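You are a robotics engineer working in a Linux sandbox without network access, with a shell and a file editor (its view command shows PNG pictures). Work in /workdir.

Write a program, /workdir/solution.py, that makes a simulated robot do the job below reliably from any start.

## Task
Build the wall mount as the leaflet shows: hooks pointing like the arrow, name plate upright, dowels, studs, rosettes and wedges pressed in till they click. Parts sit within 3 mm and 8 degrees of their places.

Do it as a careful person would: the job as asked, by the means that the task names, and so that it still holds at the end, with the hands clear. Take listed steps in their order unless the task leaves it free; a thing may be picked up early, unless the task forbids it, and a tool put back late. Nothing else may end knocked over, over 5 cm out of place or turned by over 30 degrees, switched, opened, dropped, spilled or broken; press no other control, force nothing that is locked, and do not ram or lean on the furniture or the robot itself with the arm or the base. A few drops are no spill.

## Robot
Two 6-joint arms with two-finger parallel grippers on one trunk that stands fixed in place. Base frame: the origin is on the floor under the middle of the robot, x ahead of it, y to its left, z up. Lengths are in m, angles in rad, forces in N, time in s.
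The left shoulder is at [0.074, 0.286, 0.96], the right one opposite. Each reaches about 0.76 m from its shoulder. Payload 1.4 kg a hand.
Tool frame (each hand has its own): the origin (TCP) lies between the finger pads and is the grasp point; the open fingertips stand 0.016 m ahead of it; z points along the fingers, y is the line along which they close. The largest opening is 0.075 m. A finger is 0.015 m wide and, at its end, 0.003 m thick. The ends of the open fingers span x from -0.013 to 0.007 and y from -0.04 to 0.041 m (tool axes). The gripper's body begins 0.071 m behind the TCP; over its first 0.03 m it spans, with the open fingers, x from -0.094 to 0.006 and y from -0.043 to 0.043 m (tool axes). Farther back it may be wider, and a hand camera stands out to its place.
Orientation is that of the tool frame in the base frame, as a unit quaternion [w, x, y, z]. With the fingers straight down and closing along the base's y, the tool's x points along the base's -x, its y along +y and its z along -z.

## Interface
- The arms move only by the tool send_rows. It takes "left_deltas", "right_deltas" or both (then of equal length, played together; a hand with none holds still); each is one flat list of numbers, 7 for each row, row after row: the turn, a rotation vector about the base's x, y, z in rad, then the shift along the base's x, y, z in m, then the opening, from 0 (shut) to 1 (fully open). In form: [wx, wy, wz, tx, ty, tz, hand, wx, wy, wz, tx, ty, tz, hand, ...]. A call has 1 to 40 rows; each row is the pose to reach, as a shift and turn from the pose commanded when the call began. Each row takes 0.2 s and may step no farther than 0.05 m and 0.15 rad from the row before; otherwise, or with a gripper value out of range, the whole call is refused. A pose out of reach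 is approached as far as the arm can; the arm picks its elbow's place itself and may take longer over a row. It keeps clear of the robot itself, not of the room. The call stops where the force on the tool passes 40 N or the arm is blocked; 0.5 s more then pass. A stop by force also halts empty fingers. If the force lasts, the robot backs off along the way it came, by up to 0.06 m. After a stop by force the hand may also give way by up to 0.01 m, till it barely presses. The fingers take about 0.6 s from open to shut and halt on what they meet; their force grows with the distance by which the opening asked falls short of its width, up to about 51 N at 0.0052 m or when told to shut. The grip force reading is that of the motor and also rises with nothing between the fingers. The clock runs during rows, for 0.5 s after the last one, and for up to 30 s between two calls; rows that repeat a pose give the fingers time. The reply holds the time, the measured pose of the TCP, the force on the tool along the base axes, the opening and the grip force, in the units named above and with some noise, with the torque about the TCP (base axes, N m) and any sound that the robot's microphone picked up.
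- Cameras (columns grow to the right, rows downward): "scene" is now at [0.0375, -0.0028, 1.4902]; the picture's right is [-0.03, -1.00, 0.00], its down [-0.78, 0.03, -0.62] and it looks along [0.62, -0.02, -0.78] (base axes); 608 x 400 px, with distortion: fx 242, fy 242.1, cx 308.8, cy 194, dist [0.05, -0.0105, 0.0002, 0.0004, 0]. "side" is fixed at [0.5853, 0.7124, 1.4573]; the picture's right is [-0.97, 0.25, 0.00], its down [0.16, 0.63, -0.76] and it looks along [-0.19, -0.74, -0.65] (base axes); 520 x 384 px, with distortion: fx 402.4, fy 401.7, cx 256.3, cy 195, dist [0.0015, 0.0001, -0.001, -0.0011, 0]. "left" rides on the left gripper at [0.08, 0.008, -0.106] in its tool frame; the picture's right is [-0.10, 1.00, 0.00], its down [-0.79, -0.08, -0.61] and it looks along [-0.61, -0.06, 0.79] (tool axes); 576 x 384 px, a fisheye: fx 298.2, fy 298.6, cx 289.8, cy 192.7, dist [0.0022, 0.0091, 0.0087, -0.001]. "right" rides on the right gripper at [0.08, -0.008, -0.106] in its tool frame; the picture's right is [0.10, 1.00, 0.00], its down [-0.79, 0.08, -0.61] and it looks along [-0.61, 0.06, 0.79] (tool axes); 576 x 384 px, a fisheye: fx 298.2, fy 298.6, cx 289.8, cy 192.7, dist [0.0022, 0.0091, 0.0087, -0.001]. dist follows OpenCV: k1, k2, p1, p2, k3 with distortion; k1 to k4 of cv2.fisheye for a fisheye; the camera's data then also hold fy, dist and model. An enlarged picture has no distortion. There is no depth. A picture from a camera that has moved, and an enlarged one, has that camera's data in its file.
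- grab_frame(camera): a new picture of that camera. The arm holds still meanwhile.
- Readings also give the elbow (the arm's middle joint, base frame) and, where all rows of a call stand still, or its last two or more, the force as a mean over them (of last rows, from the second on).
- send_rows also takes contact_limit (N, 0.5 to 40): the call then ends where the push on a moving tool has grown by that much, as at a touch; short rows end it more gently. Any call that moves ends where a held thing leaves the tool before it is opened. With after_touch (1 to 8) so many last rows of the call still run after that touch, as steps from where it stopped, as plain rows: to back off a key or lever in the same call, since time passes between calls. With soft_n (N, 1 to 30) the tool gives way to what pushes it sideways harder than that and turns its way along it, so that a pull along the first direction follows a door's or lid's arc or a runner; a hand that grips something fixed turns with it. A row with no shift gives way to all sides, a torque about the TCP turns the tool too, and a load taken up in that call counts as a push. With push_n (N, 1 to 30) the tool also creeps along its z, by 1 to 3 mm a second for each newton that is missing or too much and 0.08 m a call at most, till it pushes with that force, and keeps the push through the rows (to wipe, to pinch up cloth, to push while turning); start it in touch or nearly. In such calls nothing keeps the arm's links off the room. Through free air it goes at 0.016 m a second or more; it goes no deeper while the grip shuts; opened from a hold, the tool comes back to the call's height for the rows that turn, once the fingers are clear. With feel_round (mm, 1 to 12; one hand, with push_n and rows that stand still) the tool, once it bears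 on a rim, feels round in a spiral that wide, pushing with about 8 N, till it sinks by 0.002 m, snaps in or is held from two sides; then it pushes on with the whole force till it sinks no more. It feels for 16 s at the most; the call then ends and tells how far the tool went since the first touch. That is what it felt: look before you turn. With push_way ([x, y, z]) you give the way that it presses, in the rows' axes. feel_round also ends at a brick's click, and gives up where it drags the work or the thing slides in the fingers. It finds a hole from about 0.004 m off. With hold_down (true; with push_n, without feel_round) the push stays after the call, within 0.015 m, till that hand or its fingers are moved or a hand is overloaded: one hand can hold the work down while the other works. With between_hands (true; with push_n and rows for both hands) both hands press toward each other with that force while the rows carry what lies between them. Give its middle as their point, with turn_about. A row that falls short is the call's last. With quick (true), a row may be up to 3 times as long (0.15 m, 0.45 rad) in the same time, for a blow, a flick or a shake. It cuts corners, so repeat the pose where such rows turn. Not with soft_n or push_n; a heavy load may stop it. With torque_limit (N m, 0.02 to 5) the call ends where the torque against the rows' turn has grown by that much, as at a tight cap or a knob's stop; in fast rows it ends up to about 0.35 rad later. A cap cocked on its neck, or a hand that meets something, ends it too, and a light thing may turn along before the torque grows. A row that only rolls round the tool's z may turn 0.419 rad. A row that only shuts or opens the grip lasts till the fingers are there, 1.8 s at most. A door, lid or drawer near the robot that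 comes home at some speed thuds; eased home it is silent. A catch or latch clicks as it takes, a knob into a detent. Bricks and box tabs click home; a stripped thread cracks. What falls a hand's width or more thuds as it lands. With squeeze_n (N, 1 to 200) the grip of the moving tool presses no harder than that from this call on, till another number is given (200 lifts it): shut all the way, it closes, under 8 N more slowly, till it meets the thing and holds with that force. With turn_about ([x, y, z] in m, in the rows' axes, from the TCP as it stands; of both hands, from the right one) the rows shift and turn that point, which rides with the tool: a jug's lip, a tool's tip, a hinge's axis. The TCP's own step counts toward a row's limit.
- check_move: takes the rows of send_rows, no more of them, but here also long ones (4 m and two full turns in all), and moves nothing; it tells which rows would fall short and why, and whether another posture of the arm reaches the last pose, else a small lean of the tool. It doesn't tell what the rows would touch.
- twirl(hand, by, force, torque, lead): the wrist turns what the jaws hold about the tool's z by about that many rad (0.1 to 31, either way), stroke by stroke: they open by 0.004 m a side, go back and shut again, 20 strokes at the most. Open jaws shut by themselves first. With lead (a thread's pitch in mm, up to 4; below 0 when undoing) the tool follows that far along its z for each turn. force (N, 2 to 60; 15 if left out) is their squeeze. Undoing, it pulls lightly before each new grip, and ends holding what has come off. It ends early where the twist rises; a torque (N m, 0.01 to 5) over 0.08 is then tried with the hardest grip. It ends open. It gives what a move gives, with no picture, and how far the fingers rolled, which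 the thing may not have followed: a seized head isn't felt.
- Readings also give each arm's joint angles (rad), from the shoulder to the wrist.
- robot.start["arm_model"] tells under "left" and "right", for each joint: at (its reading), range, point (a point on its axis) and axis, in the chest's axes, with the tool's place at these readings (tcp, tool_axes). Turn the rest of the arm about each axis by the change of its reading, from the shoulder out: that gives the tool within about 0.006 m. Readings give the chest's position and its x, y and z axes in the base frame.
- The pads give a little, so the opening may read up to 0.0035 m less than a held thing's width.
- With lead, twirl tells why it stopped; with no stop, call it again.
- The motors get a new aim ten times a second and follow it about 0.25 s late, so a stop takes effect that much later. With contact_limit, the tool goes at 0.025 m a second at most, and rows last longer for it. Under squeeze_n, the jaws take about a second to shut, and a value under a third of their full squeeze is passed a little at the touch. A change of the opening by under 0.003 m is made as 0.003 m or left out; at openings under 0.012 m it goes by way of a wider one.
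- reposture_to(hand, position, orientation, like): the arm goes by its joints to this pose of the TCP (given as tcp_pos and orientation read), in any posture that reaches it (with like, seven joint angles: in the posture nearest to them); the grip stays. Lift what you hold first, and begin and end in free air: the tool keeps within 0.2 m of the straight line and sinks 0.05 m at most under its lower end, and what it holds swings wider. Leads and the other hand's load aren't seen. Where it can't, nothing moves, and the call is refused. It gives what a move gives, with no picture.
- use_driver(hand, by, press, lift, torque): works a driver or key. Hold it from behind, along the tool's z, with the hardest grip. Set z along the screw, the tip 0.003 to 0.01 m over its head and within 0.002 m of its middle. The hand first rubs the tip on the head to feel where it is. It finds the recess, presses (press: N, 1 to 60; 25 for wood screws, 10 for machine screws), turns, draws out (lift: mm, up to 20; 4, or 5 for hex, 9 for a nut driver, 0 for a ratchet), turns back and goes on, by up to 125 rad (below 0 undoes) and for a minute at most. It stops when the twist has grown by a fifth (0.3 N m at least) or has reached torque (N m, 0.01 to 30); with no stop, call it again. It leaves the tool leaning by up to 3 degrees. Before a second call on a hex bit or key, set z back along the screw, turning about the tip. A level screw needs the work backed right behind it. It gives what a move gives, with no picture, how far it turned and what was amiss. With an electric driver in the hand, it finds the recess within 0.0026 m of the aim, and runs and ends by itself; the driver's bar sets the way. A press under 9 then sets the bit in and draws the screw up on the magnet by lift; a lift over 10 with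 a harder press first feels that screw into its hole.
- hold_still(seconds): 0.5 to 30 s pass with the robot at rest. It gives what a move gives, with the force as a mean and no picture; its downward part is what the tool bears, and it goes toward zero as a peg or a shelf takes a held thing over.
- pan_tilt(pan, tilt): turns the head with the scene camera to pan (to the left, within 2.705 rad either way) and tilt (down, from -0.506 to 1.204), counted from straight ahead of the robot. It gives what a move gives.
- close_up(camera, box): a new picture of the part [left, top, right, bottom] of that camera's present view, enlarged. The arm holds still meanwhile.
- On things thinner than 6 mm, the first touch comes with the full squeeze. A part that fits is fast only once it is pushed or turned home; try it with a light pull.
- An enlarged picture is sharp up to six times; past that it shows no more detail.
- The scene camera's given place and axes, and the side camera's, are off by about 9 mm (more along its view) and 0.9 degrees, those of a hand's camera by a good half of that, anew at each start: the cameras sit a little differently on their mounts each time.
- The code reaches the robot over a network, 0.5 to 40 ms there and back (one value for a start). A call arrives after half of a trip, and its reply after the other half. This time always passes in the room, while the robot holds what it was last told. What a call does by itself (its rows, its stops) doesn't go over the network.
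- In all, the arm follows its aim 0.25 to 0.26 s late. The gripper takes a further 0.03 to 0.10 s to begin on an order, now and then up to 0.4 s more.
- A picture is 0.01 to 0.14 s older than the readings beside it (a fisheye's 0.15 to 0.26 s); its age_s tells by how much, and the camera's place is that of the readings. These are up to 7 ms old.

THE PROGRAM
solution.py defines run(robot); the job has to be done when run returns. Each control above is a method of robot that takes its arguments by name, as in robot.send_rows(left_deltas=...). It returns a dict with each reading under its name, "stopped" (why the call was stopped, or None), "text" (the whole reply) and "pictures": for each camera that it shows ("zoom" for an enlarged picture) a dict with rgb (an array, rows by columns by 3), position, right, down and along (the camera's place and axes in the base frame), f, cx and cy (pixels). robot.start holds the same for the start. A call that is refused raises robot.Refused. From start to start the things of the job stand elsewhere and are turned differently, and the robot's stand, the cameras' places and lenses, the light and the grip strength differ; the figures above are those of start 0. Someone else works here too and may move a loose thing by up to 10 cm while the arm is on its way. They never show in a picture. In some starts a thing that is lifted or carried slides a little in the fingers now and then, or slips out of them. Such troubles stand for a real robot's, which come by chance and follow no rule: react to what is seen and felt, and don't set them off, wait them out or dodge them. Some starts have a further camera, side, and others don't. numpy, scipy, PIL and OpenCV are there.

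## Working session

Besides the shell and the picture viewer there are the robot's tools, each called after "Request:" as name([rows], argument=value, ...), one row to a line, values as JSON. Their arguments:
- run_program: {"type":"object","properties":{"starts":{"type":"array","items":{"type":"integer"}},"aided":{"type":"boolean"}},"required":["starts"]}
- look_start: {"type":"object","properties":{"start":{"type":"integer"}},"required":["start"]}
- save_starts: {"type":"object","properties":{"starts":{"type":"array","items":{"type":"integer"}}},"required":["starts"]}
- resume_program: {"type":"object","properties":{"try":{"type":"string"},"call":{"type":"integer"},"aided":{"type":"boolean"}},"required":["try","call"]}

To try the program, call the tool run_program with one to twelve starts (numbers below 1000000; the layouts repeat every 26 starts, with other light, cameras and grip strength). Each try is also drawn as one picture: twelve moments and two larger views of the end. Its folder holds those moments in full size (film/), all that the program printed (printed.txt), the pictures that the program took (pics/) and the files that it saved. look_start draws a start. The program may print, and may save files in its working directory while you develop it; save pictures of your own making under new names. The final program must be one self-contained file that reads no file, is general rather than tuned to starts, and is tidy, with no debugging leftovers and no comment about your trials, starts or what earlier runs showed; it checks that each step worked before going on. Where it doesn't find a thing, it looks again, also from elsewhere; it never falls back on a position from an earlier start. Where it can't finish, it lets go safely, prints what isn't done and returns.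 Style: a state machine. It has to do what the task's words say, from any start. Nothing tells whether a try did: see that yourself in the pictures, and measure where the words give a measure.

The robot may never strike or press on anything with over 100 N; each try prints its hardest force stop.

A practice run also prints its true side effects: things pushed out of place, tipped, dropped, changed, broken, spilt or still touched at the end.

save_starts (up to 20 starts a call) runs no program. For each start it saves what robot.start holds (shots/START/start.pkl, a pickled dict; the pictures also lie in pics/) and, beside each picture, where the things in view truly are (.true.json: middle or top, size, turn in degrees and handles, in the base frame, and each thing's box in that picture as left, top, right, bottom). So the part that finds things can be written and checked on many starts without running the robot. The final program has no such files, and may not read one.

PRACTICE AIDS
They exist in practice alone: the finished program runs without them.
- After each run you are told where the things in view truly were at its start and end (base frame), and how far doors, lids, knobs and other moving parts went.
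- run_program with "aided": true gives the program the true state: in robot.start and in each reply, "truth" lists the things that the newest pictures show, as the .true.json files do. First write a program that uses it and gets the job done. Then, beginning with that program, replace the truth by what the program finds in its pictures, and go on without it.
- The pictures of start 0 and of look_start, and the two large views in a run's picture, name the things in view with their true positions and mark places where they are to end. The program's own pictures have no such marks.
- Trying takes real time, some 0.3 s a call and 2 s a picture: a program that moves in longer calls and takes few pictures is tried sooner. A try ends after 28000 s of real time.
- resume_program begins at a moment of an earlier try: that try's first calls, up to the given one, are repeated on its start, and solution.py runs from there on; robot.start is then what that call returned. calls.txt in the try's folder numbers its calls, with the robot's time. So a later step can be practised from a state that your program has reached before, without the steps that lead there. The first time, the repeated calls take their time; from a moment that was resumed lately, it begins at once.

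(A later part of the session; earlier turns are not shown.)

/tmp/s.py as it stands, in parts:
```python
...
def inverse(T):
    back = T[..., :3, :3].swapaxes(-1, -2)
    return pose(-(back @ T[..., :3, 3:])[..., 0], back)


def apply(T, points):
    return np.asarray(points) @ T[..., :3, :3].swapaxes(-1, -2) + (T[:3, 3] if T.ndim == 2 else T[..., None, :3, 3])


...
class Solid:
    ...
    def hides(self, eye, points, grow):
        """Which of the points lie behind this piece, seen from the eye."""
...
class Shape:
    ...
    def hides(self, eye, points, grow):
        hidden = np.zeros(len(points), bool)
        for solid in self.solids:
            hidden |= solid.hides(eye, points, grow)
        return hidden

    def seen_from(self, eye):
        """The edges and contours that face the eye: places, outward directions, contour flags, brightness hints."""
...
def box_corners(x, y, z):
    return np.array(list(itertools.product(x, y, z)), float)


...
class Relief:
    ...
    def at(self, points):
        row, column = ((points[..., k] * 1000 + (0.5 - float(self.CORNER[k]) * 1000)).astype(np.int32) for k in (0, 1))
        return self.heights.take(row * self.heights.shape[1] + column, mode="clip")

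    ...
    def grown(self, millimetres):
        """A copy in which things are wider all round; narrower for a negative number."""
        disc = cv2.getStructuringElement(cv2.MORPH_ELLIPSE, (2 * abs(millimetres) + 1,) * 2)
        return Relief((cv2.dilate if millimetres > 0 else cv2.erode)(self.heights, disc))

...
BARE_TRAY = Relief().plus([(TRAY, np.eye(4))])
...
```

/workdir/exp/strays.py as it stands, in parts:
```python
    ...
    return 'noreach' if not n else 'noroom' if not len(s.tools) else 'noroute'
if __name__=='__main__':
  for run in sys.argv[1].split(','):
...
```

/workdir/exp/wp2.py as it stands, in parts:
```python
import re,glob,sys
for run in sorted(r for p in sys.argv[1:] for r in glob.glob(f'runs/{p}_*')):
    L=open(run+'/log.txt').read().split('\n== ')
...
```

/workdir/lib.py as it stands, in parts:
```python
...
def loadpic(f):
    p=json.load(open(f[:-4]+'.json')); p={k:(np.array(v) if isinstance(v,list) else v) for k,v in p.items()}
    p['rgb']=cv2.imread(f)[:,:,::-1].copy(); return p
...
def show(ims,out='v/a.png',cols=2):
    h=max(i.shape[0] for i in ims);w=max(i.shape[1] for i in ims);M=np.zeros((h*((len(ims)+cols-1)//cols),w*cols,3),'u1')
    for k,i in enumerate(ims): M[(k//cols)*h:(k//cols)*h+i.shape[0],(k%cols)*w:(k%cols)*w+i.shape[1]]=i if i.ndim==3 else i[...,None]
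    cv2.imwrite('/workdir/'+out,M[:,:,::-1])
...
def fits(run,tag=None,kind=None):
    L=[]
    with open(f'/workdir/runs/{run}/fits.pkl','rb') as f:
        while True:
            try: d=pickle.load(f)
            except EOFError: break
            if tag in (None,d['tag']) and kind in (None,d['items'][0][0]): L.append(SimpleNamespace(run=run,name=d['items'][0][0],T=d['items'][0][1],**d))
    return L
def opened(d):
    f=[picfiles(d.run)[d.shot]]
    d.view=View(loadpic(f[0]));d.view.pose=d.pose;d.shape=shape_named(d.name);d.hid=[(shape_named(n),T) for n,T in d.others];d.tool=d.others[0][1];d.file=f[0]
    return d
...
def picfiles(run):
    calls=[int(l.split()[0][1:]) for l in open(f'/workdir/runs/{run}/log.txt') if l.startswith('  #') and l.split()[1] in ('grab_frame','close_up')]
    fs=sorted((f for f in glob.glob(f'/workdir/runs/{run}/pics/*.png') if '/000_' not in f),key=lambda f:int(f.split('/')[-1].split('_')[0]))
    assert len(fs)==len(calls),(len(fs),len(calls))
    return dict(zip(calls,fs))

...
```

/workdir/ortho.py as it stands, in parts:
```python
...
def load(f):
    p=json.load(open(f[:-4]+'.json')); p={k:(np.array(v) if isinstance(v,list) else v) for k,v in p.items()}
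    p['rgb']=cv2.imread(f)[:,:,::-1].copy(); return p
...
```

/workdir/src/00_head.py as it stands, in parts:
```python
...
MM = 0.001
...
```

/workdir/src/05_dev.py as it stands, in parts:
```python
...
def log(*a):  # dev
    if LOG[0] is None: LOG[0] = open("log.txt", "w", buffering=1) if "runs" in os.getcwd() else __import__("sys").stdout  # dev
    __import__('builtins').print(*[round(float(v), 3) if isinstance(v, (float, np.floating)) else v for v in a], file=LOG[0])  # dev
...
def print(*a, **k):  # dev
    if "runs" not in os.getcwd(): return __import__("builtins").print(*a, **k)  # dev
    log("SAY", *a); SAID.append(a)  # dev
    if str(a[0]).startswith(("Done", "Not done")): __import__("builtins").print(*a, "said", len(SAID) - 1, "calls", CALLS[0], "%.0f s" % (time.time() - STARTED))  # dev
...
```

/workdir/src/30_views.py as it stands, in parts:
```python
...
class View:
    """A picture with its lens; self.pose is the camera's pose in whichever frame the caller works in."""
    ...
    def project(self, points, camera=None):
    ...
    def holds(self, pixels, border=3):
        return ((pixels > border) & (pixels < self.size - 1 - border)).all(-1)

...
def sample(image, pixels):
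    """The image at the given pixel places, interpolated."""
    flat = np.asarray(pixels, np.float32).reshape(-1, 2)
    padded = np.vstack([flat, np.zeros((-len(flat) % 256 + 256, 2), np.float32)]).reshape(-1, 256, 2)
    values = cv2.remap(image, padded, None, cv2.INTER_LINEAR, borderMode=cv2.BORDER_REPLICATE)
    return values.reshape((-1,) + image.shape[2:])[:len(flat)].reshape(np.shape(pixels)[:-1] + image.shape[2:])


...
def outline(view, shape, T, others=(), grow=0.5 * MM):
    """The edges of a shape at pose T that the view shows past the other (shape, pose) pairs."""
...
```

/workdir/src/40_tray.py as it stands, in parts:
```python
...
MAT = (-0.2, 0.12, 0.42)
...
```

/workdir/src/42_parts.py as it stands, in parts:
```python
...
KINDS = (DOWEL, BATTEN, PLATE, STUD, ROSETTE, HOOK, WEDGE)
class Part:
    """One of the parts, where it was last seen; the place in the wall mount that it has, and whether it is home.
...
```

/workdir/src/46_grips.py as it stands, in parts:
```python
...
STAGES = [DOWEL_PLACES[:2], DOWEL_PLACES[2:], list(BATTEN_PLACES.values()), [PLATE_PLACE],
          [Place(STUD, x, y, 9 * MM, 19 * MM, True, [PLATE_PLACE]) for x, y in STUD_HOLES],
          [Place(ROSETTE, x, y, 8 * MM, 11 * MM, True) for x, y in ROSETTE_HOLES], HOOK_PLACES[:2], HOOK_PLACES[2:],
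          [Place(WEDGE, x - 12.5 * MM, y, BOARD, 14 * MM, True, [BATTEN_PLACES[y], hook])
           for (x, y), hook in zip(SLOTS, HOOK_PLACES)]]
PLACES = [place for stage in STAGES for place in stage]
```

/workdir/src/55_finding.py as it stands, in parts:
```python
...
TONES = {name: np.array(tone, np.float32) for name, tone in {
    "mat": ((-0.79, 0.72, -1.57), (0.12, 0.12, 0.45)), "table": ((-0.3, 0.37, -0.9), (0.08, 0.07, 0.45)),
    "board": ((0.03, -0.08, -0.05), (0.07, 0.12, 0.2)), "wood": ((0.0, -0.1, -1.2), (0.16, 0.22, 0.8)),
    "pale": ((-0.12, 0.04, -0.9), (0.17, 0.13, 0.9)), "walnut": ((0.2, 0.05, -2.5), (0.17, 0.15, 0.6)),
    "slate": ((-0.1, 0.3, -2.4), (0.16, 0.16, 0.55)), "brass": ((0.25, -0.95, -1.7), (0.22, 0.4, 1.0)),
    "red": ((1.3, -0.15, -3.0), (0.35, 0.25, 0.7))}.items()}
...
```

View /workdir/v/a.png

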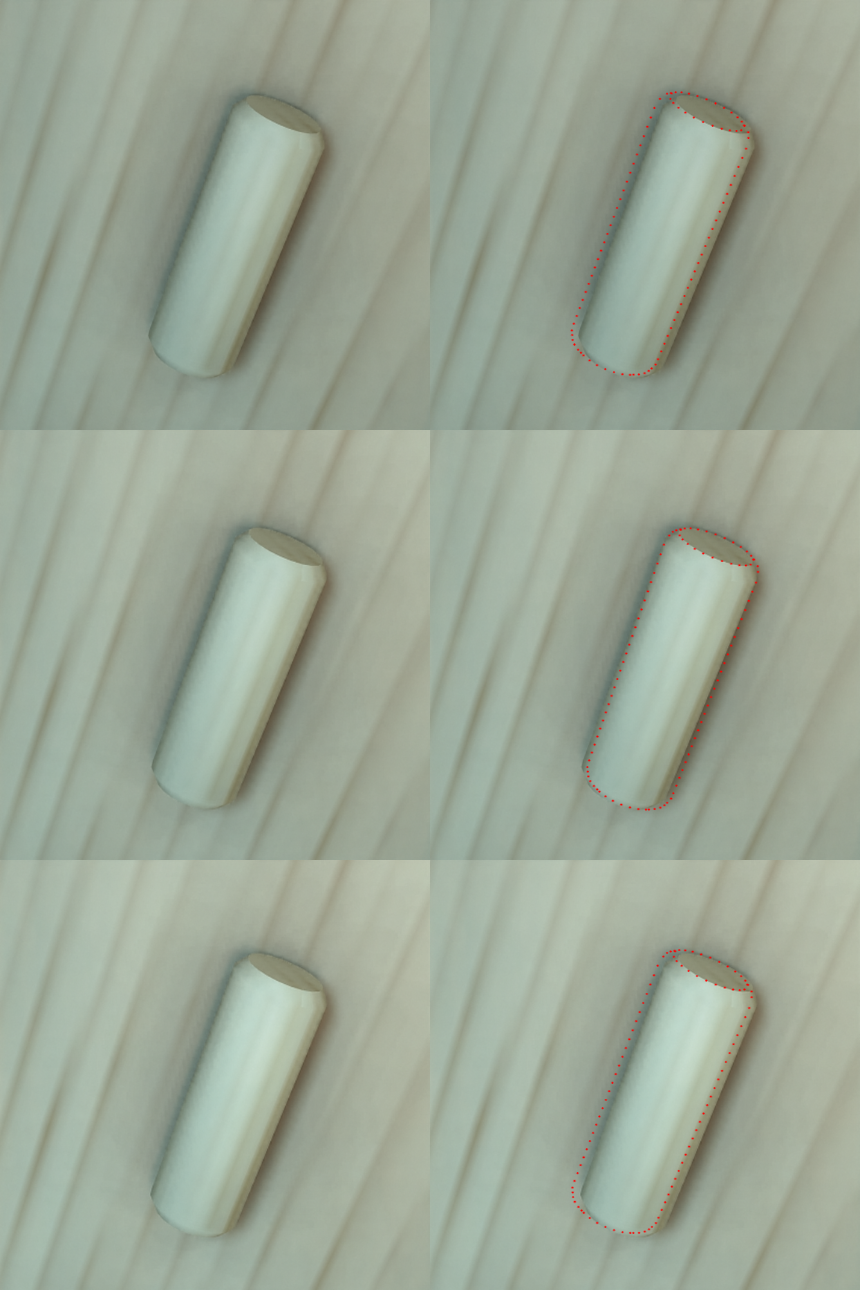

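```bash
cd /workdir && cat > exp/mkbench.py <<'E'
# collects the recorded refits with the part's state before each -> v/refits.pkl
from lib import *
import re
def states(run):
    class Loader(pickle.Unpickler):
        def persistent_load(self,p): return p
    out=[]
    with open(f'runs/{run}/states.pkl','rb') as f:
        while True:
            try: d=Loader(f).load()
            except EOFError: return out
            out.append(d)
rows=[]
for run in sorted(r.split('/')[-1] for p in sys.argv[1:] for r in glob.glob(f'runs/{p}_*')):
    S=states(run);info={};c=0
    for l in open(f'runs/{run}/log.txt'):
        if l.startswith('  #'): c=int(l.split()[0][1:])
        if l.startswith('refit '): info[c]=float(re.sub(r'[\[\]|]',' ',l).split()[8])
    prev=None
    for d in fits(run,'refit'):
        s=[s for s in S if s['call']<d.call][-1];p=s['part']
        second=prev is not None and prev['at']==s['call']
        r=dict(run=run,call=d.call,shot=d.shot,pose=d.pose,others=d.others,name=d.name,T=d.T,support=info[d.call],state=s['state'],at=s['call'],
               start=prev['T'] if second else p[3],place=p[4],seen=second or p[6],second=second,
               taken=[q[4] for q in s['parts'] if q[4] is not None],doubts=[(q[2],q[3]) for q in s.get('doubts',[])])
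        rows.append(r);prev=r
pickle.dump(rows,open('v/refits.pkl','wb'));print(len(rows),sum(r['support']<.6 for r in rows))
E
./py exp/mkbench.py 018 019 020 021 022 023
cat > exp/rb.py <<'E'
from lib import *
import lib
lib.log=lambda *a:None
ROWS=[SimpleNamespace(**r) for r in pickle.load(open('v/refits.pkl','rb'))]
def prep(d):
    opened(d);d.kind=next(k for k in KINDS if k.name==d.name);d.view.faint=0.07 if d.shape.size<=0.1 else .15
    d.part=Part(d.kind,d.start);d.part.seen_closely=d.seen;d.part.place=None if d.place is None else PLACES[d.place]
    taken=[PLACES[k] for k in d.taken]
    d.open=next(filter(None,([p for p in st if p not in taken] for st in STAGES)),[])
    return d
def tile(d,T,text,S=260):
    k=S/max(d.view.size);im=cv2.resize((255*(d.view.rgb/255.)**.75).astype('u1'),None,fx=k,fy=k,interpolation=cv2.INTER_AREA)
    for u in d.view.project(outline(d.view,d.shape,T,d.hid).points): cv2.circle(im,(int((u[0]+.5)*k*16-8),int((u[1]+.5)*k*16-8)),14,(0,255,0),-1,cv2.LINE_AA,4)
    cv2.putText(im,text,(3,13),0,.45,(0,0,0),3);cv2.putText(im,text,(3,13),0,.45,(255,255,0),1);return im
if __name__=='__main__':
    print(Counter((d.name,int(d.support*10)) for d in ROWS if d.support<.6).most_common())
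    print(Counter(d.run for d in ROWS if d.support<.53))
E
./py exp/rb.py
```

```text
Traceback (most recent call last):
  File "/workdir/exp/mkbench.py", line 15, in <module>
    S=states(run);info={};c=0
  File "/workdir/exp/mkbench.py", line 10, in states
    try: d=Loader(f).load()
           ~~~~~~~~~~~~~~^^
TypeError: unhashable type: 'numpy.ndarray'
Traceback (most recent call last):
  File "/workdir/exp/rb.py", line 4, in <module>
    ROWS=[SimpleNamespace(**r) for r in pickle.load(open('v/refits.pkl','rb'))]
                                                    ~~~~^^^^^^^^^^^^^^^^^^^^^
FileNotFoundError: [Errno 2] No such file or directory: 'v/refits.pkl'
```

```bash
cd /workdir && sed -i 's/def persistent_load(self,p): return p/def persistent_load(self,p): return Box(p)/; s/^def states(run):/class Box:\n    def __init__(s,p): s.p=p\n    def __getitem__(s,k): return s.p[k]\ndef states(run):/' exp/mkbench.py && time ./py exp/mkbench.py 018 019 020 021 022 023 && ./py exp/rb.py
```

```text
Traceback (most recent call last):
  File "/workdir/exp/mkbench.py", line 18, in <module>
    S=states(run);info={};c=0
  File "/workdir/exp/mkbench.py", line 11, in states
    with open(f'runs/{run}/states.pkl','rb') as f:
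         ~~~~^^^^^^^^^^^^^^^^^^^^^^^^^^^^^^^
FileNotFoundError: [Errno 2] No such file or directory: 'runs/020_start53/states.pkl'

real	0m2.399s
user	0m2.239s
sys	0m0.136s
```

```bash
cd /workdir && sed -i 's/^    S=states(run);/    if not os.path.exists(f"runs\/{run}\/fits.pkl"): continue\n    S=states(run);/' exp/mkbench.py && time ./py exp/mkbench.py 018 019 020 021 022 023 && ./py exp/rb.py
```

```text
2257 234
[(('hook', 5), 66), (('wedge', 5), 21), (('plate', 5), 16), (('hook', 4), 15), (('rosette', 3), 14), (('dowel', 3), 12), (('dowel', 2), 11), (('batten', 5), 9), (('wedge', 2), 7), (('plate', 4), 7), (('dowel', 4), 7), (('dowel', 1), 7), (('wedge', 3), 6), (('wedge', 4), 5), (('dowel', 5), 5), (('rosette', 4), 5), (('rosette', 2), 3), (('wedge', 0), 3), (('batten', 4), 2), (('plate', 3), 2), (('dowel', 0), 2), (('stud', 2), 1), (('rosette', 5), 1), (('batten', 1), 1), (('batten', 2), 1), (('plate', 0), 1), (('rosette', 0), 1), (('wedge', 1), 1), (('hook', 3), 1), (('hook', 1), 1)]
Counter({'023_start123': 20, '023_start85': 19, '023_start84': 16, '023_start86': 11, '023_start81': 10, '021_start68': 8, '019_start57': 7, '021_start65': 6, '018_start60': 5, '023_start80': 5, '018_start61': 4, '019_start55': 3, '019_start59': 3, '022_start92': 3, '018_start58': 2, '023_start89': 2, '018_start52': 1, '018_start66': 1, '019_start53': 1, '019_start62': 1, '021_start64': 1, '021_start67': 1, '021_start70': 1, '022_start78': 1, '022_start83': 1, '022_start87': 1, '022_start88': 1})
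real	0m6.781s
user	0m6.344s
sys	0m0.344s
```

```bash
cd /workdir && cat > exp/rb1.py <<'E'
sys_path=__import__('sys').path.insert(0,'exp')
from rb import *
L=[d for d in ROWS if d.support<.47]
print(len(L));ims=[]
for d in L:
    prep(d);ims.append(tile(d,d.T,'%s %d %s %.2f'%(d.run.split('start')[1],d.call,d.name[:3],d.support),185))
for k in range(0,len(ims),49): show(ims[k:k+49],'v/b%d.png'%(k//49),7)
E
./py exp/rb1.py
```

```text
97
```

View /workdir/v/b0.png

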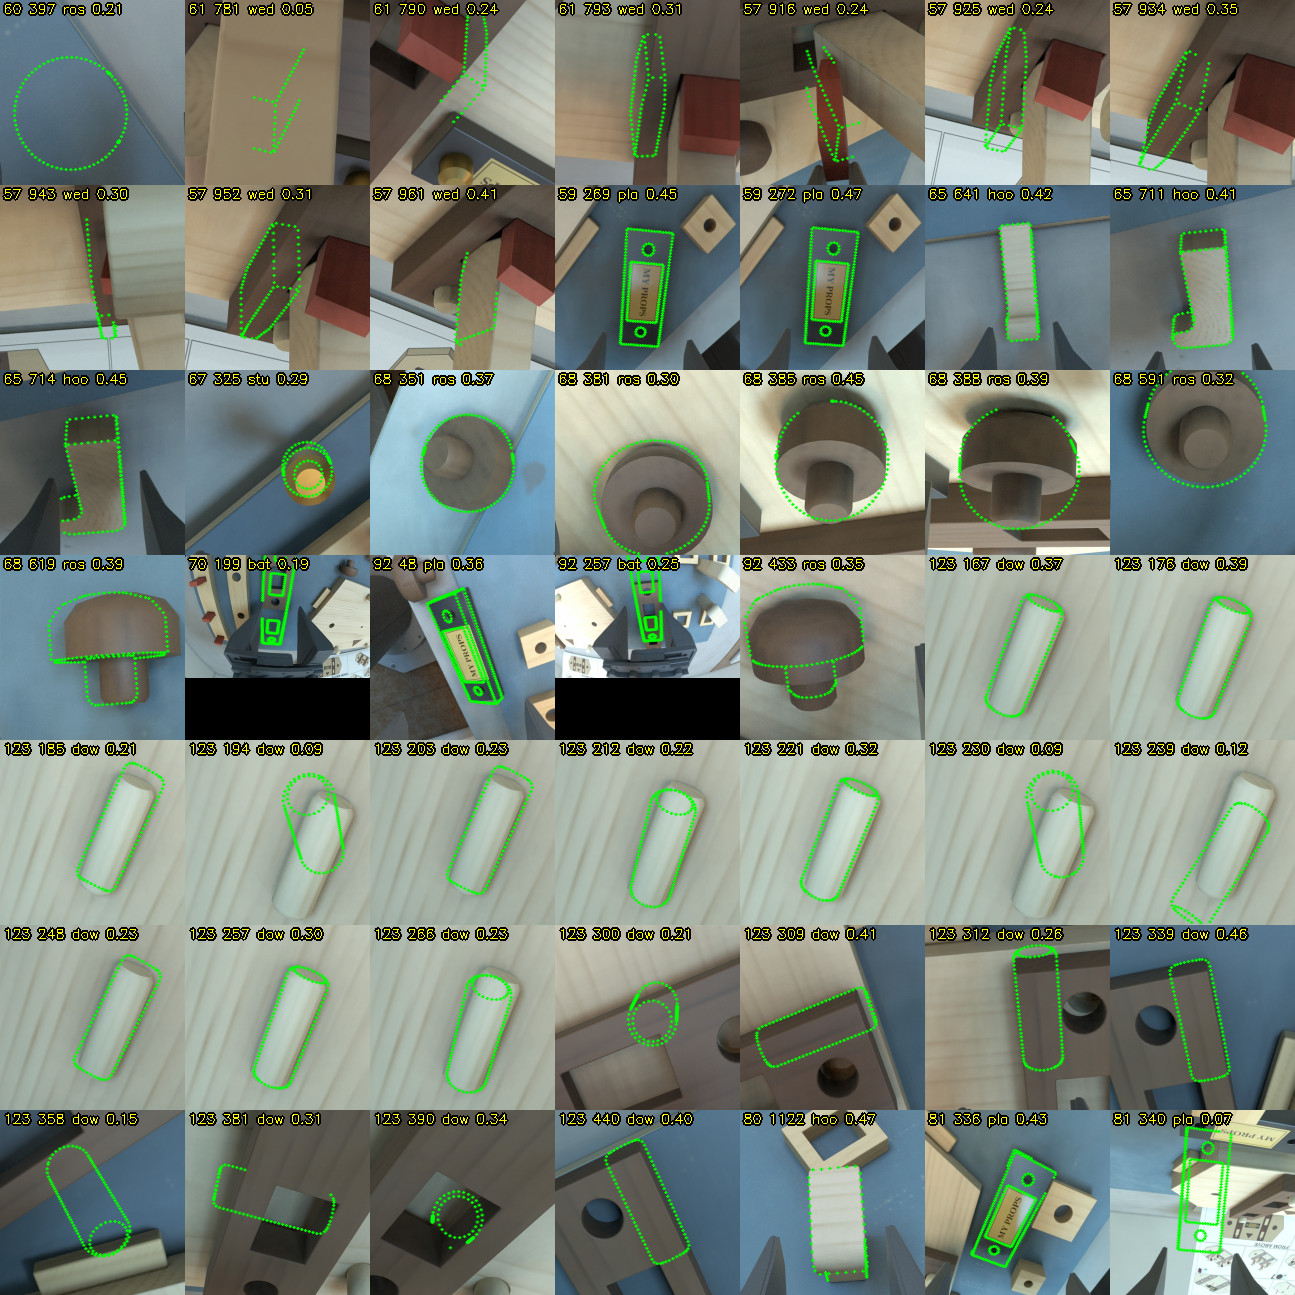

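View /workdir/v/b1.png

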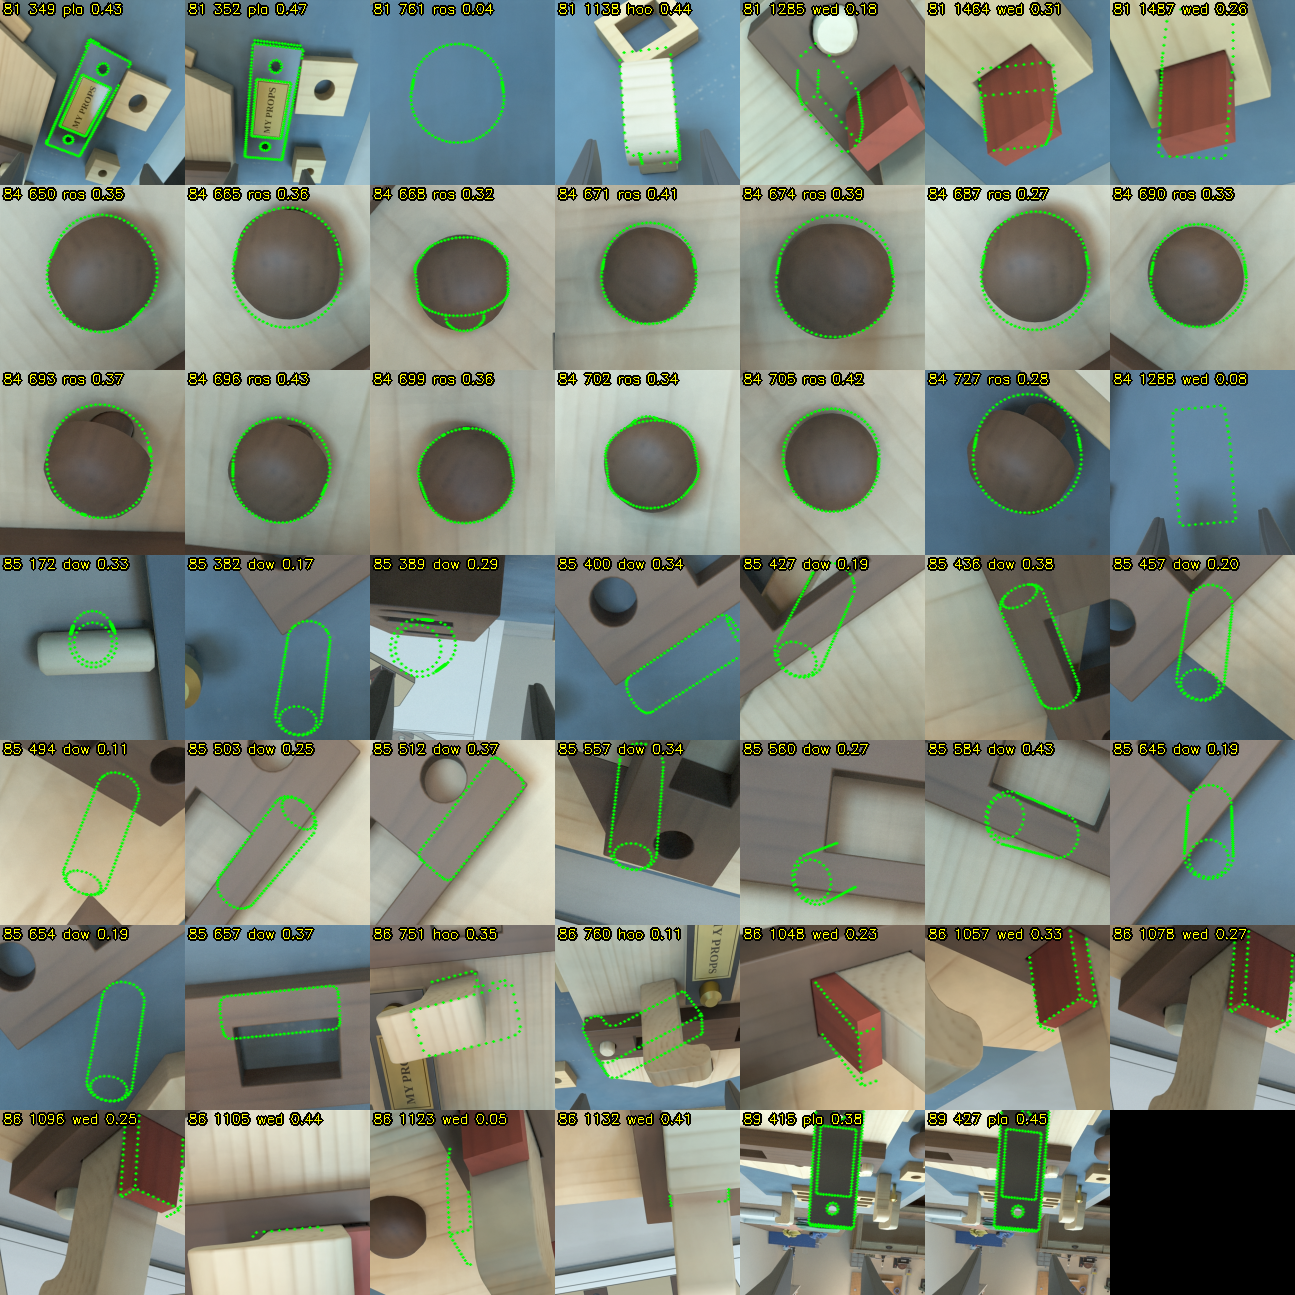

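```bash
cd /workdir && cat > exp/rb2.py <<'E'
sys_path=__import__('sys').path.insert(0,'exp')
from rb import *
def tone_of(view,points):
    px=view.project(points);px=px[view.holds(px)]
    if len(px)<3: return np.full(3,np.nan)
    l=np.log(sample(view.light,px)+.004);return np.median(np.c_[l[:,0]-l[:,1],l[:,2]-l[:,1],l[:,1]],axis=0)
G=box_corners(np.linspace(MAT[0],MAT[1],17),np.linspace(-MAT[2],MAT[2],43),[0]);G=G[BARE_TRAY.grown(8).at(G)<MM]
out=[]
for i,d in enumerate(ROWS):
    if d.support>.6 and i%3: continue
    d=SimpleNamespace(**d.__dict__);prep(d);pf=picfiles(d.run)
    wide=View(loadpic(pf[d.shot if d.view.fisheye else d.shot-1]));wide.pose=d.view.pose
    g=G[~d.hid[0][0].hides(apply(inverse(d.hid[0][1]),wide.eye),apply(inverse(d.hid[0][1]),G),3*MM)]
    g=g[wide.holds(wide.project(g))]
    line=outline(wide,d.shape,d.T,d.hid);pts=(line.points-line.out*2*MM)[line.contour]
    t=tone_of(wide,pts);m=tone_of(wide,g)
    out.append((d.name,d.run,d.call,d.support,t-m+TONES['mat'][0],len(g),m,len(line.points)/len(d.shape.seen_from(apply(inverse(d.T),wide.eye)))))
pickle.dump(out,open('v/tones.pkl','wb'))
E
time ./py exp/rb2.py; cat > exp/rb3.py <<'E'
import pickle,numpy as np
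np.set_printoptions(precision=2,suppress=True,linewidth=200)
O=pickle.load(open('v/tones.pkl','rb'))
for n in 'dowel hook batten rosette plate stud wedge'.split():
    t=np.array([o[4] for o in O if o[0]==n and o[3]>.6]);print(n,len(t),np.isnan(t[:,0]).sum(),*[np.nanpercentile(t[:,k],[0,2,50,98,100]) for k in range(3)],'shown',np.percentile([o[7] for o in O if o[0]==n and o[3]>.6],[0,1,5]))
for o in O:
    if o[3]<.6 and o[0] in('dowel','wedge'): print(o[0],o[1][-3:],o[2],o[3],o[4],o[5],round(o[7],2))
E
python3 exp/rb3.py
```

```text
dowel 115 0 [-1.09 -1.08 -0.53 -0.14 -0.13] [-0.12  0.02  0.28  0.73  0.83] [-3.09 -2.74 -1.32  0.13  0.32] shown [0.67 0.69 0.83]
hook 157 0 [-0.75 -0.65 -0.14  0.18  0.31] [-0.33 -0.27  0.03  0.47  0.6 ] [-2.98 -2.74 -1.84 -0.36 -0.23] shown [0.69 0.71 0.74]
batten 86 0 [-0.55 -0.37 -0.05  0.29  0.38] [-0.1  -0.05  0.2   0.44  0.55] [-3.78 -3.65 -2.81 -1.97 -1.84] shown [0.37 0.38 0.62]
rosette 65 0 [-0.83 -0.69  0.12  0.3   0.33] [-0.17 -0.1   0.05  0.79  0.79] [-4.52 -4.41 -3.31 -2.43 -2.25] shown [0.53 0.55 0.89]
plate 57 0 [-1.25 -1.18 -0.42  0.01  0.03] [0.17 0.23 0.53 1.02 1.06] [-5.   -4.62 -3.25 -1.5  -0.1 ] shown [0.54 0.54 0.76]
stud 55 0 [-0.69 -0.63 -0.    0.34  0.35] [-1.37 -1.31 -0.69 -0.28 -0.26] [-3.72 -3.72 -2.79 -1.89 -1.64] shown [0.81 0.82 0.87]
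wedge 137 0 [0.48 0.7  1.3  1.52 1.65] [-0.23 -0.17  0.02  0.51  0.75] [-5.38 -5.15 -4.19 -2.41 -2.06] shown [0.44 0.51 0.62]
wedge t54 793 0.597 [ 1.45 -0.07 -3.17] 78 0.69
wedge t60 733 0.496 [ 1.06  0.24 -3.69] 140 0.71
wedge t60 881 0.506 [ 1.02  0.21 -3.49] 138 0.67
wedge t60 906 0.563 [ 1.11  0.17 -3.48] 139 0.64
wedge t61 781 0.051 [ 0.17 -0.32 -1.63] 87 0.48
wedge t61 790 0.242 [-0.15  0.08 -1.89] 203 0.6
wedge t61 793 0.308 [-0.18  0.25 -2.97] 105 1.0
wedge t61 802 0.505 [ 0.28  0.06 -2.8 ] 185 0.37
wedge t56 696 0.578 [ 1.39 -0.04 -3.21] 74 0.69
wedge t57 723 0.584 [ 1.41  0.06 -2.52] 59 0.89
wedge t57 726 0.55 [ 1.45 -0.02 -2.8 ] 55 0.81
wedge t57 742 0.574 [ 1.09  0.23 -3.88] 95 0.97
wedge t57 916 0.236 [ 0.57  0.43 -4.07] 116 0.6
wedge t57 925 0.239 [-0.27  0.54 -3.3 ] 128 1.0
wedge t57 934 0.352 [-0.39  0.6  -3.44] 124 0.98
wedge t57 943 0.301 [ 0.09  0.21 -2.92] 101 0.48
wedge t57 952 0.307 [-0.37  0.56 -3.54] 124 1.0
wedge t57 961 0.409 [-0.1  -0.09 -2.03] 164 0.4
dowel t59 154 0.548 [-0.46  0.23 -0.21] 32 0.75
dowel t59 157 0.584 [-0.5   0.22 -0.69] 24 0.66
wedge t62 1024 0.599 [ 1.3   0.07 -4.45] 71 0.67
dowel t65 144 0.495 [-0.53  0.24 -2.1 ] 44 1.0
dowel t65 147 0.475 [-0.43  0.2  -2.17] 52 0.93
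wedge t65 905 0.563 [ 1.39  0.04 -2.55] 55 0.89
wedge t65 908 0.536 [ 1.38  0.06 -2.83] 53 0.8
wedge t65 929 0.592 [ 1.06  0.34 -4.22] 67 0.97
wedge t68 915 0.579 [ 1.21  0.05 -2.85] 126 0.81
wedge t83 927 0.598 [ 1.4  -0.02 -3.83] 69 0.69
wedge t83 990 0.594 [ 1.45 -0.02 -3.58] 86 0.67
dowel 123 167 0.369 [-0.46  0.25 -0.13] 111 1.0
dowel 123 176 0.391 [-0.44  0.23  0.02] 111 1.0
dowel 123 185 0.213 [-0.39  0.24 -0.18] 113 1.0
dowel 123 194 0.091 [-0.42  0.26 -0.16] 114 1.0
dowel 123 203 0.231 [-0.41  0.19 -0.2 ] 112 1.0
dowel 123 212 0.222 [-0.48  0.26 -0.03] 111 1.0
dowel 123 221 0.322 [-0.47  0.27 -0.09] 111 1.0
dowel 123 230 0.09 [-0.41  0.24 -0.27] 113 1.0
dowel 123 239 0.121 [-0.42  0.26 -0.17] 113 1.0
dowel 123 248 0.227 [-0.44  0.2  -0.21] 112 1.0
dowel 123 257 0.304 [-0.43  0.2  -0.09] 111 1.0
dowel 123 266 0.228 [-0.48  0.27 -0.01] 112 1.0
dowel 123 300 0.211 [ 0.13  0.16 -2.09] 58 1.0
dowel 123 309 0.409 [ 0.33  0.04 -3.05] 71 1.0
dowel 123 312 0.263 [ 0.12  0.06 -2.72] 275 1.0
dowel 123 339 0.46 [ 0.    0.13 -2.03] 135 1.0
dowel 123 358 0.146 [-0.96  0.94 -2.58] 209 1.0
dowel 123 381 0.312 [-0.37  0.26 -2.21] 105 0.77
dowel 123 390 0.335 [-0.15  0.25 -4.75] 139 0.81
dowel 123 440 0.404 [ 0.    0.14 -2.29] 129 1.0
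wedge t80 1257 0.548 [ 1.31  0.05 -2.51] 56 0.88
wedge t80 1260 0.508 [ 1.36  0.04 -2.78] 54 0.78
wedge t80 1276 0.473 [ 1.2   0.23 -3.97] 102 0.97
wedge t81 1285 0.182 [-0.09  0.31 -2.41] 126 0.97
wedge t81 1464 0.312 [ 1.4  -0.06 -3.5 ] 36 1.0
wedge t81 1487 0.259 [ 1.3  -0.12 -2.98] 48 0.78
wedge t84 1137 0.528 [ 1.37  0.11 -2.89] 161 1.0
wedge t84 1264 0.536 [ 1.67 -0.21 -2.81] 121 0.64
wedge t84 1288 0.084 [-0.86  0.76 -1.55] 99 0.81
dowel t85 172 0.329 [-0.6   0.29 -1.68] 122 1.0
dowel t85 175 0.596 [-0.49  0.3  -0.17] 27 0.78
dowel t85 178 0.475 [-0.53  0.29 -0.77] 19 0.69
dowel t85 382 0.173 [-1.03  0.88 -2.15] 162 1.0
dowel t85 386 0.517 [-0.38  0.63 -2.48] 161 1.0
dowel t85 389 0.29 [-0.83  0.88  0.41] 200 0.95
dowel t85 400 0.338 [-1.04  0.89 -2.18] 164 1.0
dowel t85 427 0.191 [ 0.02  0.16 -2.12] 142 1.0
dowel t85 436 0.376 [-0.29  0.3  -3.02] 138 1.0
dowel t85 457 0.2 [-0.21  0.29 -2.09] 155 1.0
dowel t85 494 0.113 [-0.13 -0.01 -0.92] 180 1.0
dowel t85 503 0.248 [ 0.07  0.15 -1.81] 191 1.0
dowel t85 512 0.374 [ 0.13  0.15 -1.9 ] 180 1.0
dowel t85 538 0.552 [ 0.27  0.14 -2.93] 140 1.0
dowel t85 557 0.344 [ 0.09  0.14 -3.03] 121 0.95
dowel t85 560 0.27 [-0.11  0.26 -1.95] 52 0.68
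dowel t85 584 0.435 [-0.13  0.25 -2.04] 52 1.0
dowel t85 645 0.188 [-0.27  0.5  -1.81] 188 1.0
dowel t85 654 0.189 [-0.77  0.73 -2.48] 141 1.0
dowel t85 657 0.374 [ 0.01  0.25 -2.2 ] 145 1.0
wedge t86 1048 0.227 [ 1.15 -0.3  -3.76] 96 0.46
wedge t86 1057 0.325 [ 1.2   0.1  -4.24] 149 0.59
wedge t86 1078 0.266 [ 0.84  0.3  -3.95] 164 0.6
wedge t86 1096 0.247 [ 0.85  0.31 -3.97] 163 0.6
wedge t86 1105 0.441 [nan nan nan] 54 0.42
wedge t86 1123 0.053 [ 0.11 -0.16 -1.25] 143 0.44
wedge t86 1132 0.41 [-0.39  0.26 -1.51] 113 0.14
wedge t89 1090 0.533 [ 1.3   0.07 -2.19] 99 1.0
wedge t89 1138 0.593 [ 1.41  0.06 -2.69] 95 0.76
real	0m33.047s
user	0m30.660s
sys	0m0.764s
```

```bash
cd /workdir && sed -n 1,191p src/20_shapes.py | grep -n "def \|^class " ; sed -n '/def hides/,/^$/p' src/20_shapes.py; sed -n '/def seen_from/,/^$/p' src/20_shapes.py; cat src/10_poses.py
```

```text
3:class Solid:
6:    def __init__(self, corners):
13:    def skin(self, spacing):
25:    def covers(self, points, inset):
30:    def hides(self, eye, points, grow):
46:class Shape:
54:    def __init__(self, spacing, rounding=0.0):
62:    def corners(self):
66:    def middle(self):
70:    def size(self):
74:    def skin(self):
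80:    def add_edge(self, a, b, first, second, smooth=False, bright=0):
86:    def add_circle(self, centre, radius, first, second, smooth=False, bright=0):
95:    def add_hole(self, x, y, z, diameter):
99:    def add_slot(self, corners, z):
103:    def add_rim(self, corners, z, bright=1):
109:    def add_prism(self, corners, low, high, T=np.eye(4), pieces=None, top_only=False, bright=0):
124:    def add_frame(self, outer, inner, height):
132:    def add_turned(self, profile, rounded=False):
146:    def hides(self, eye, points, grow):
152:    def seen_from(self, eye):
181:def rectangle(x, y, length, width):
185:def box_corners(x, y, z):
189:def drum(x, y, radius, heights):
    def hides(self, eye, points, grow):
        """Which of the points lie behind this piece, seen from the eye."""
        rays = points - eye
        share = np.clip(rays @ (self.centre - eye) / (rays * rays).sum(1), 0, 1)
        near = np.linalg.norm(eye + share[:, None] * rays - self.centre, axis=1) < self.radius + 2 * max(grow, 0)
        hidden = np.zeros(len(points), bool)
        if near.any():
            outside = self.planes[:, :3] @ eye + self.planes[:, 3] - grow
            rate = rays[near] @ self.planes[:, :3].T
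            cut = -outside / np.where(np.abs(rate) < 1e-12, 1e-12, rate)
            enter = np.where(rate < 0, cut, 0).max(1, initial=0)
            leave = np.where(rate >= 0, cut, 1).min(1, initial=1)
            hidden[near] = enter < leave
        return hidden

    def hides(self, eye, points, grow):
        hidden = np.zeros(len(points), bool)
        for solid in self.solids:
            hidden |= solid.hides(eye, points, grow)
        return hidden

    def seen_from(self, eye):
        """The edges and contours that face the eye: places, outward directions, contour flags, brightness hints."""
        points, along, first, second = (self.edges[:, k:k + 3] for k in (0, 3, 6, 9))
        rays = unit(eye - points)
        a, b = (first * rays).sum(1), (second * rays).sum(1)
        contour = a * b < 0
        shown = contour | ((self.edges[:, 12] == 0) & (a > 0) & (b > 0))
        shown &= np.abs((along * rays).sum(1)) < 0.95
        out = unit(np.cross(along, rays))
        away = np.where((contour & (self.edges[:, 13] == 0))[:, None], first + second, second - first * 1e-3)
        away = np.where(self.edges[:, 13:] != 0, second - (second * rays).sum(1, keepdims=True) * rays, away)
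        out *= np.where((out * away).sum(1) < 0, -1, 1)[:, None]
        if self.rounding:
            inward = (first + second) / (1 + (first * second).sum(1, keepdims=True))
            points = points + self.rounding * (np.where(contour[:, None], out, unit(inward)) - inward)
        found = [np.c_[points, out, contour, self.edges[:, 13]][shown]]
        radius, z, radial, axial = self.rings.T
        cosine = (radial * radius + axial * (z - eye[2])) / (radial * np.hypot(eye[0], eye[1]) + 1e-12)
        has = np.abs(cosine) < 1
        for side in (-1, 1):
            angle = np.arctan2(eye[1], eye[0]) + side * np.arccos(cosine[has])
            way = np.c_[np.cos(angle), np.sin(angle), np.zeros(len(angle))]
            found.append(np.c_[way * radius[has, None] + EZ * z[has, None],
                               way * radial[has, None] + EZ * axial[has, None],
                               np.ones(len(angle)), np.zeros(len(angle))])
        found = np.vstack(found)
        return found[~self.hides(eye, found[:, :3], -0.15 * MM - self.rounding / 2)]

# ---------------------------------------------------------------- poses

def unit(v):
    v = np.asarray(v, float)
    return v / np.maximum(np.linalg.norm(v, axis=-1, keepdims=True), 1e-12)


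def rotation(vector):
    vector = np.asarray(vector, float)
    return cv2.Rodrigues(vector)[0] if vector.ndim == 1 else Rotation.from_rotvec(vector).as_matrix()


def pose(position=(0, 0, 0), R=np.eye(3)):
    T = np.zeros(np.broadcast_shapes(np.shape(position)[:-1], R.shape[:-2]) + (4, 4))
    T[..., :3, :3], T[..., :3, 3], T[..., 3, 3] = R, position, 1
    return T


def flat_pose(x, y, z, yaw=0.0):
    return pose((x, y, z), rotation(EZ * yaw))


def tool_pose(position, yaw=0.0, tilt=0.0):
    """Fingers down with the camera on the robot's side, then leaning forward by tilt and turned by yaw."""
    return pose(position, rotation(EZ * yaw) @ rotation(-EY * tilt) @ np.diag([-1.0, 1, -1]))


def inverse(T):
    back = T[..., :3, :3].swapaxes(-1, -2)
    return pose(-(back @ T[..., :3, 3:])[..., 0], back)


def apply(T, points):
    return np.asarray(points) @ T[..., :3, :3].swapaxes(-1, -2) + (T[:3, 3] if T.ndim == 2 else T[..., None, :3, 3])


def shifted(T, by):
    return pose(T[..., :3, 3] + by, T[..., :3, :3])


def nudged(T, step, pivot=None):
    """T after a shift step[:3] and a turn step[3:] about the pivot (its own origin if left out)."""
    R = rotation(step[3:])
    pivot = T[:3, 3] if pivot is None else pivot
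    return pose(pivot + R @ (T[:3, 3] - pivot) + step[:3], R @ T[:3, :3])


def difference(A, B):
    """The shift and turn that lead from pose B to pose A."""
    turn = Rotation.from_matrix(A[..., :3, :3] @ B[..., :3, :3].swapaxes(-1, -2)).as_rotvec()
    return np.concatenate([A[..., :3, 3] - B[..., :3, 3], turn], -1)


def apart(A, B):
    """The distance and the angle between two poses."""
    step = difference(A, B)
    return np.linalg.norm(step[..., :3], axis=-1), np.linalg.norm(step[..., 3:], axis=-1)


def between(A, B, share):
    return nudged(A, difference(B, A) * share)


def yaw_of(T):
    return np.arctan2(T[1, 0], T[0, 0])


def wrapped(angle):
    return (angle + np.pi) % (2 * np.pi) - np.pi
```

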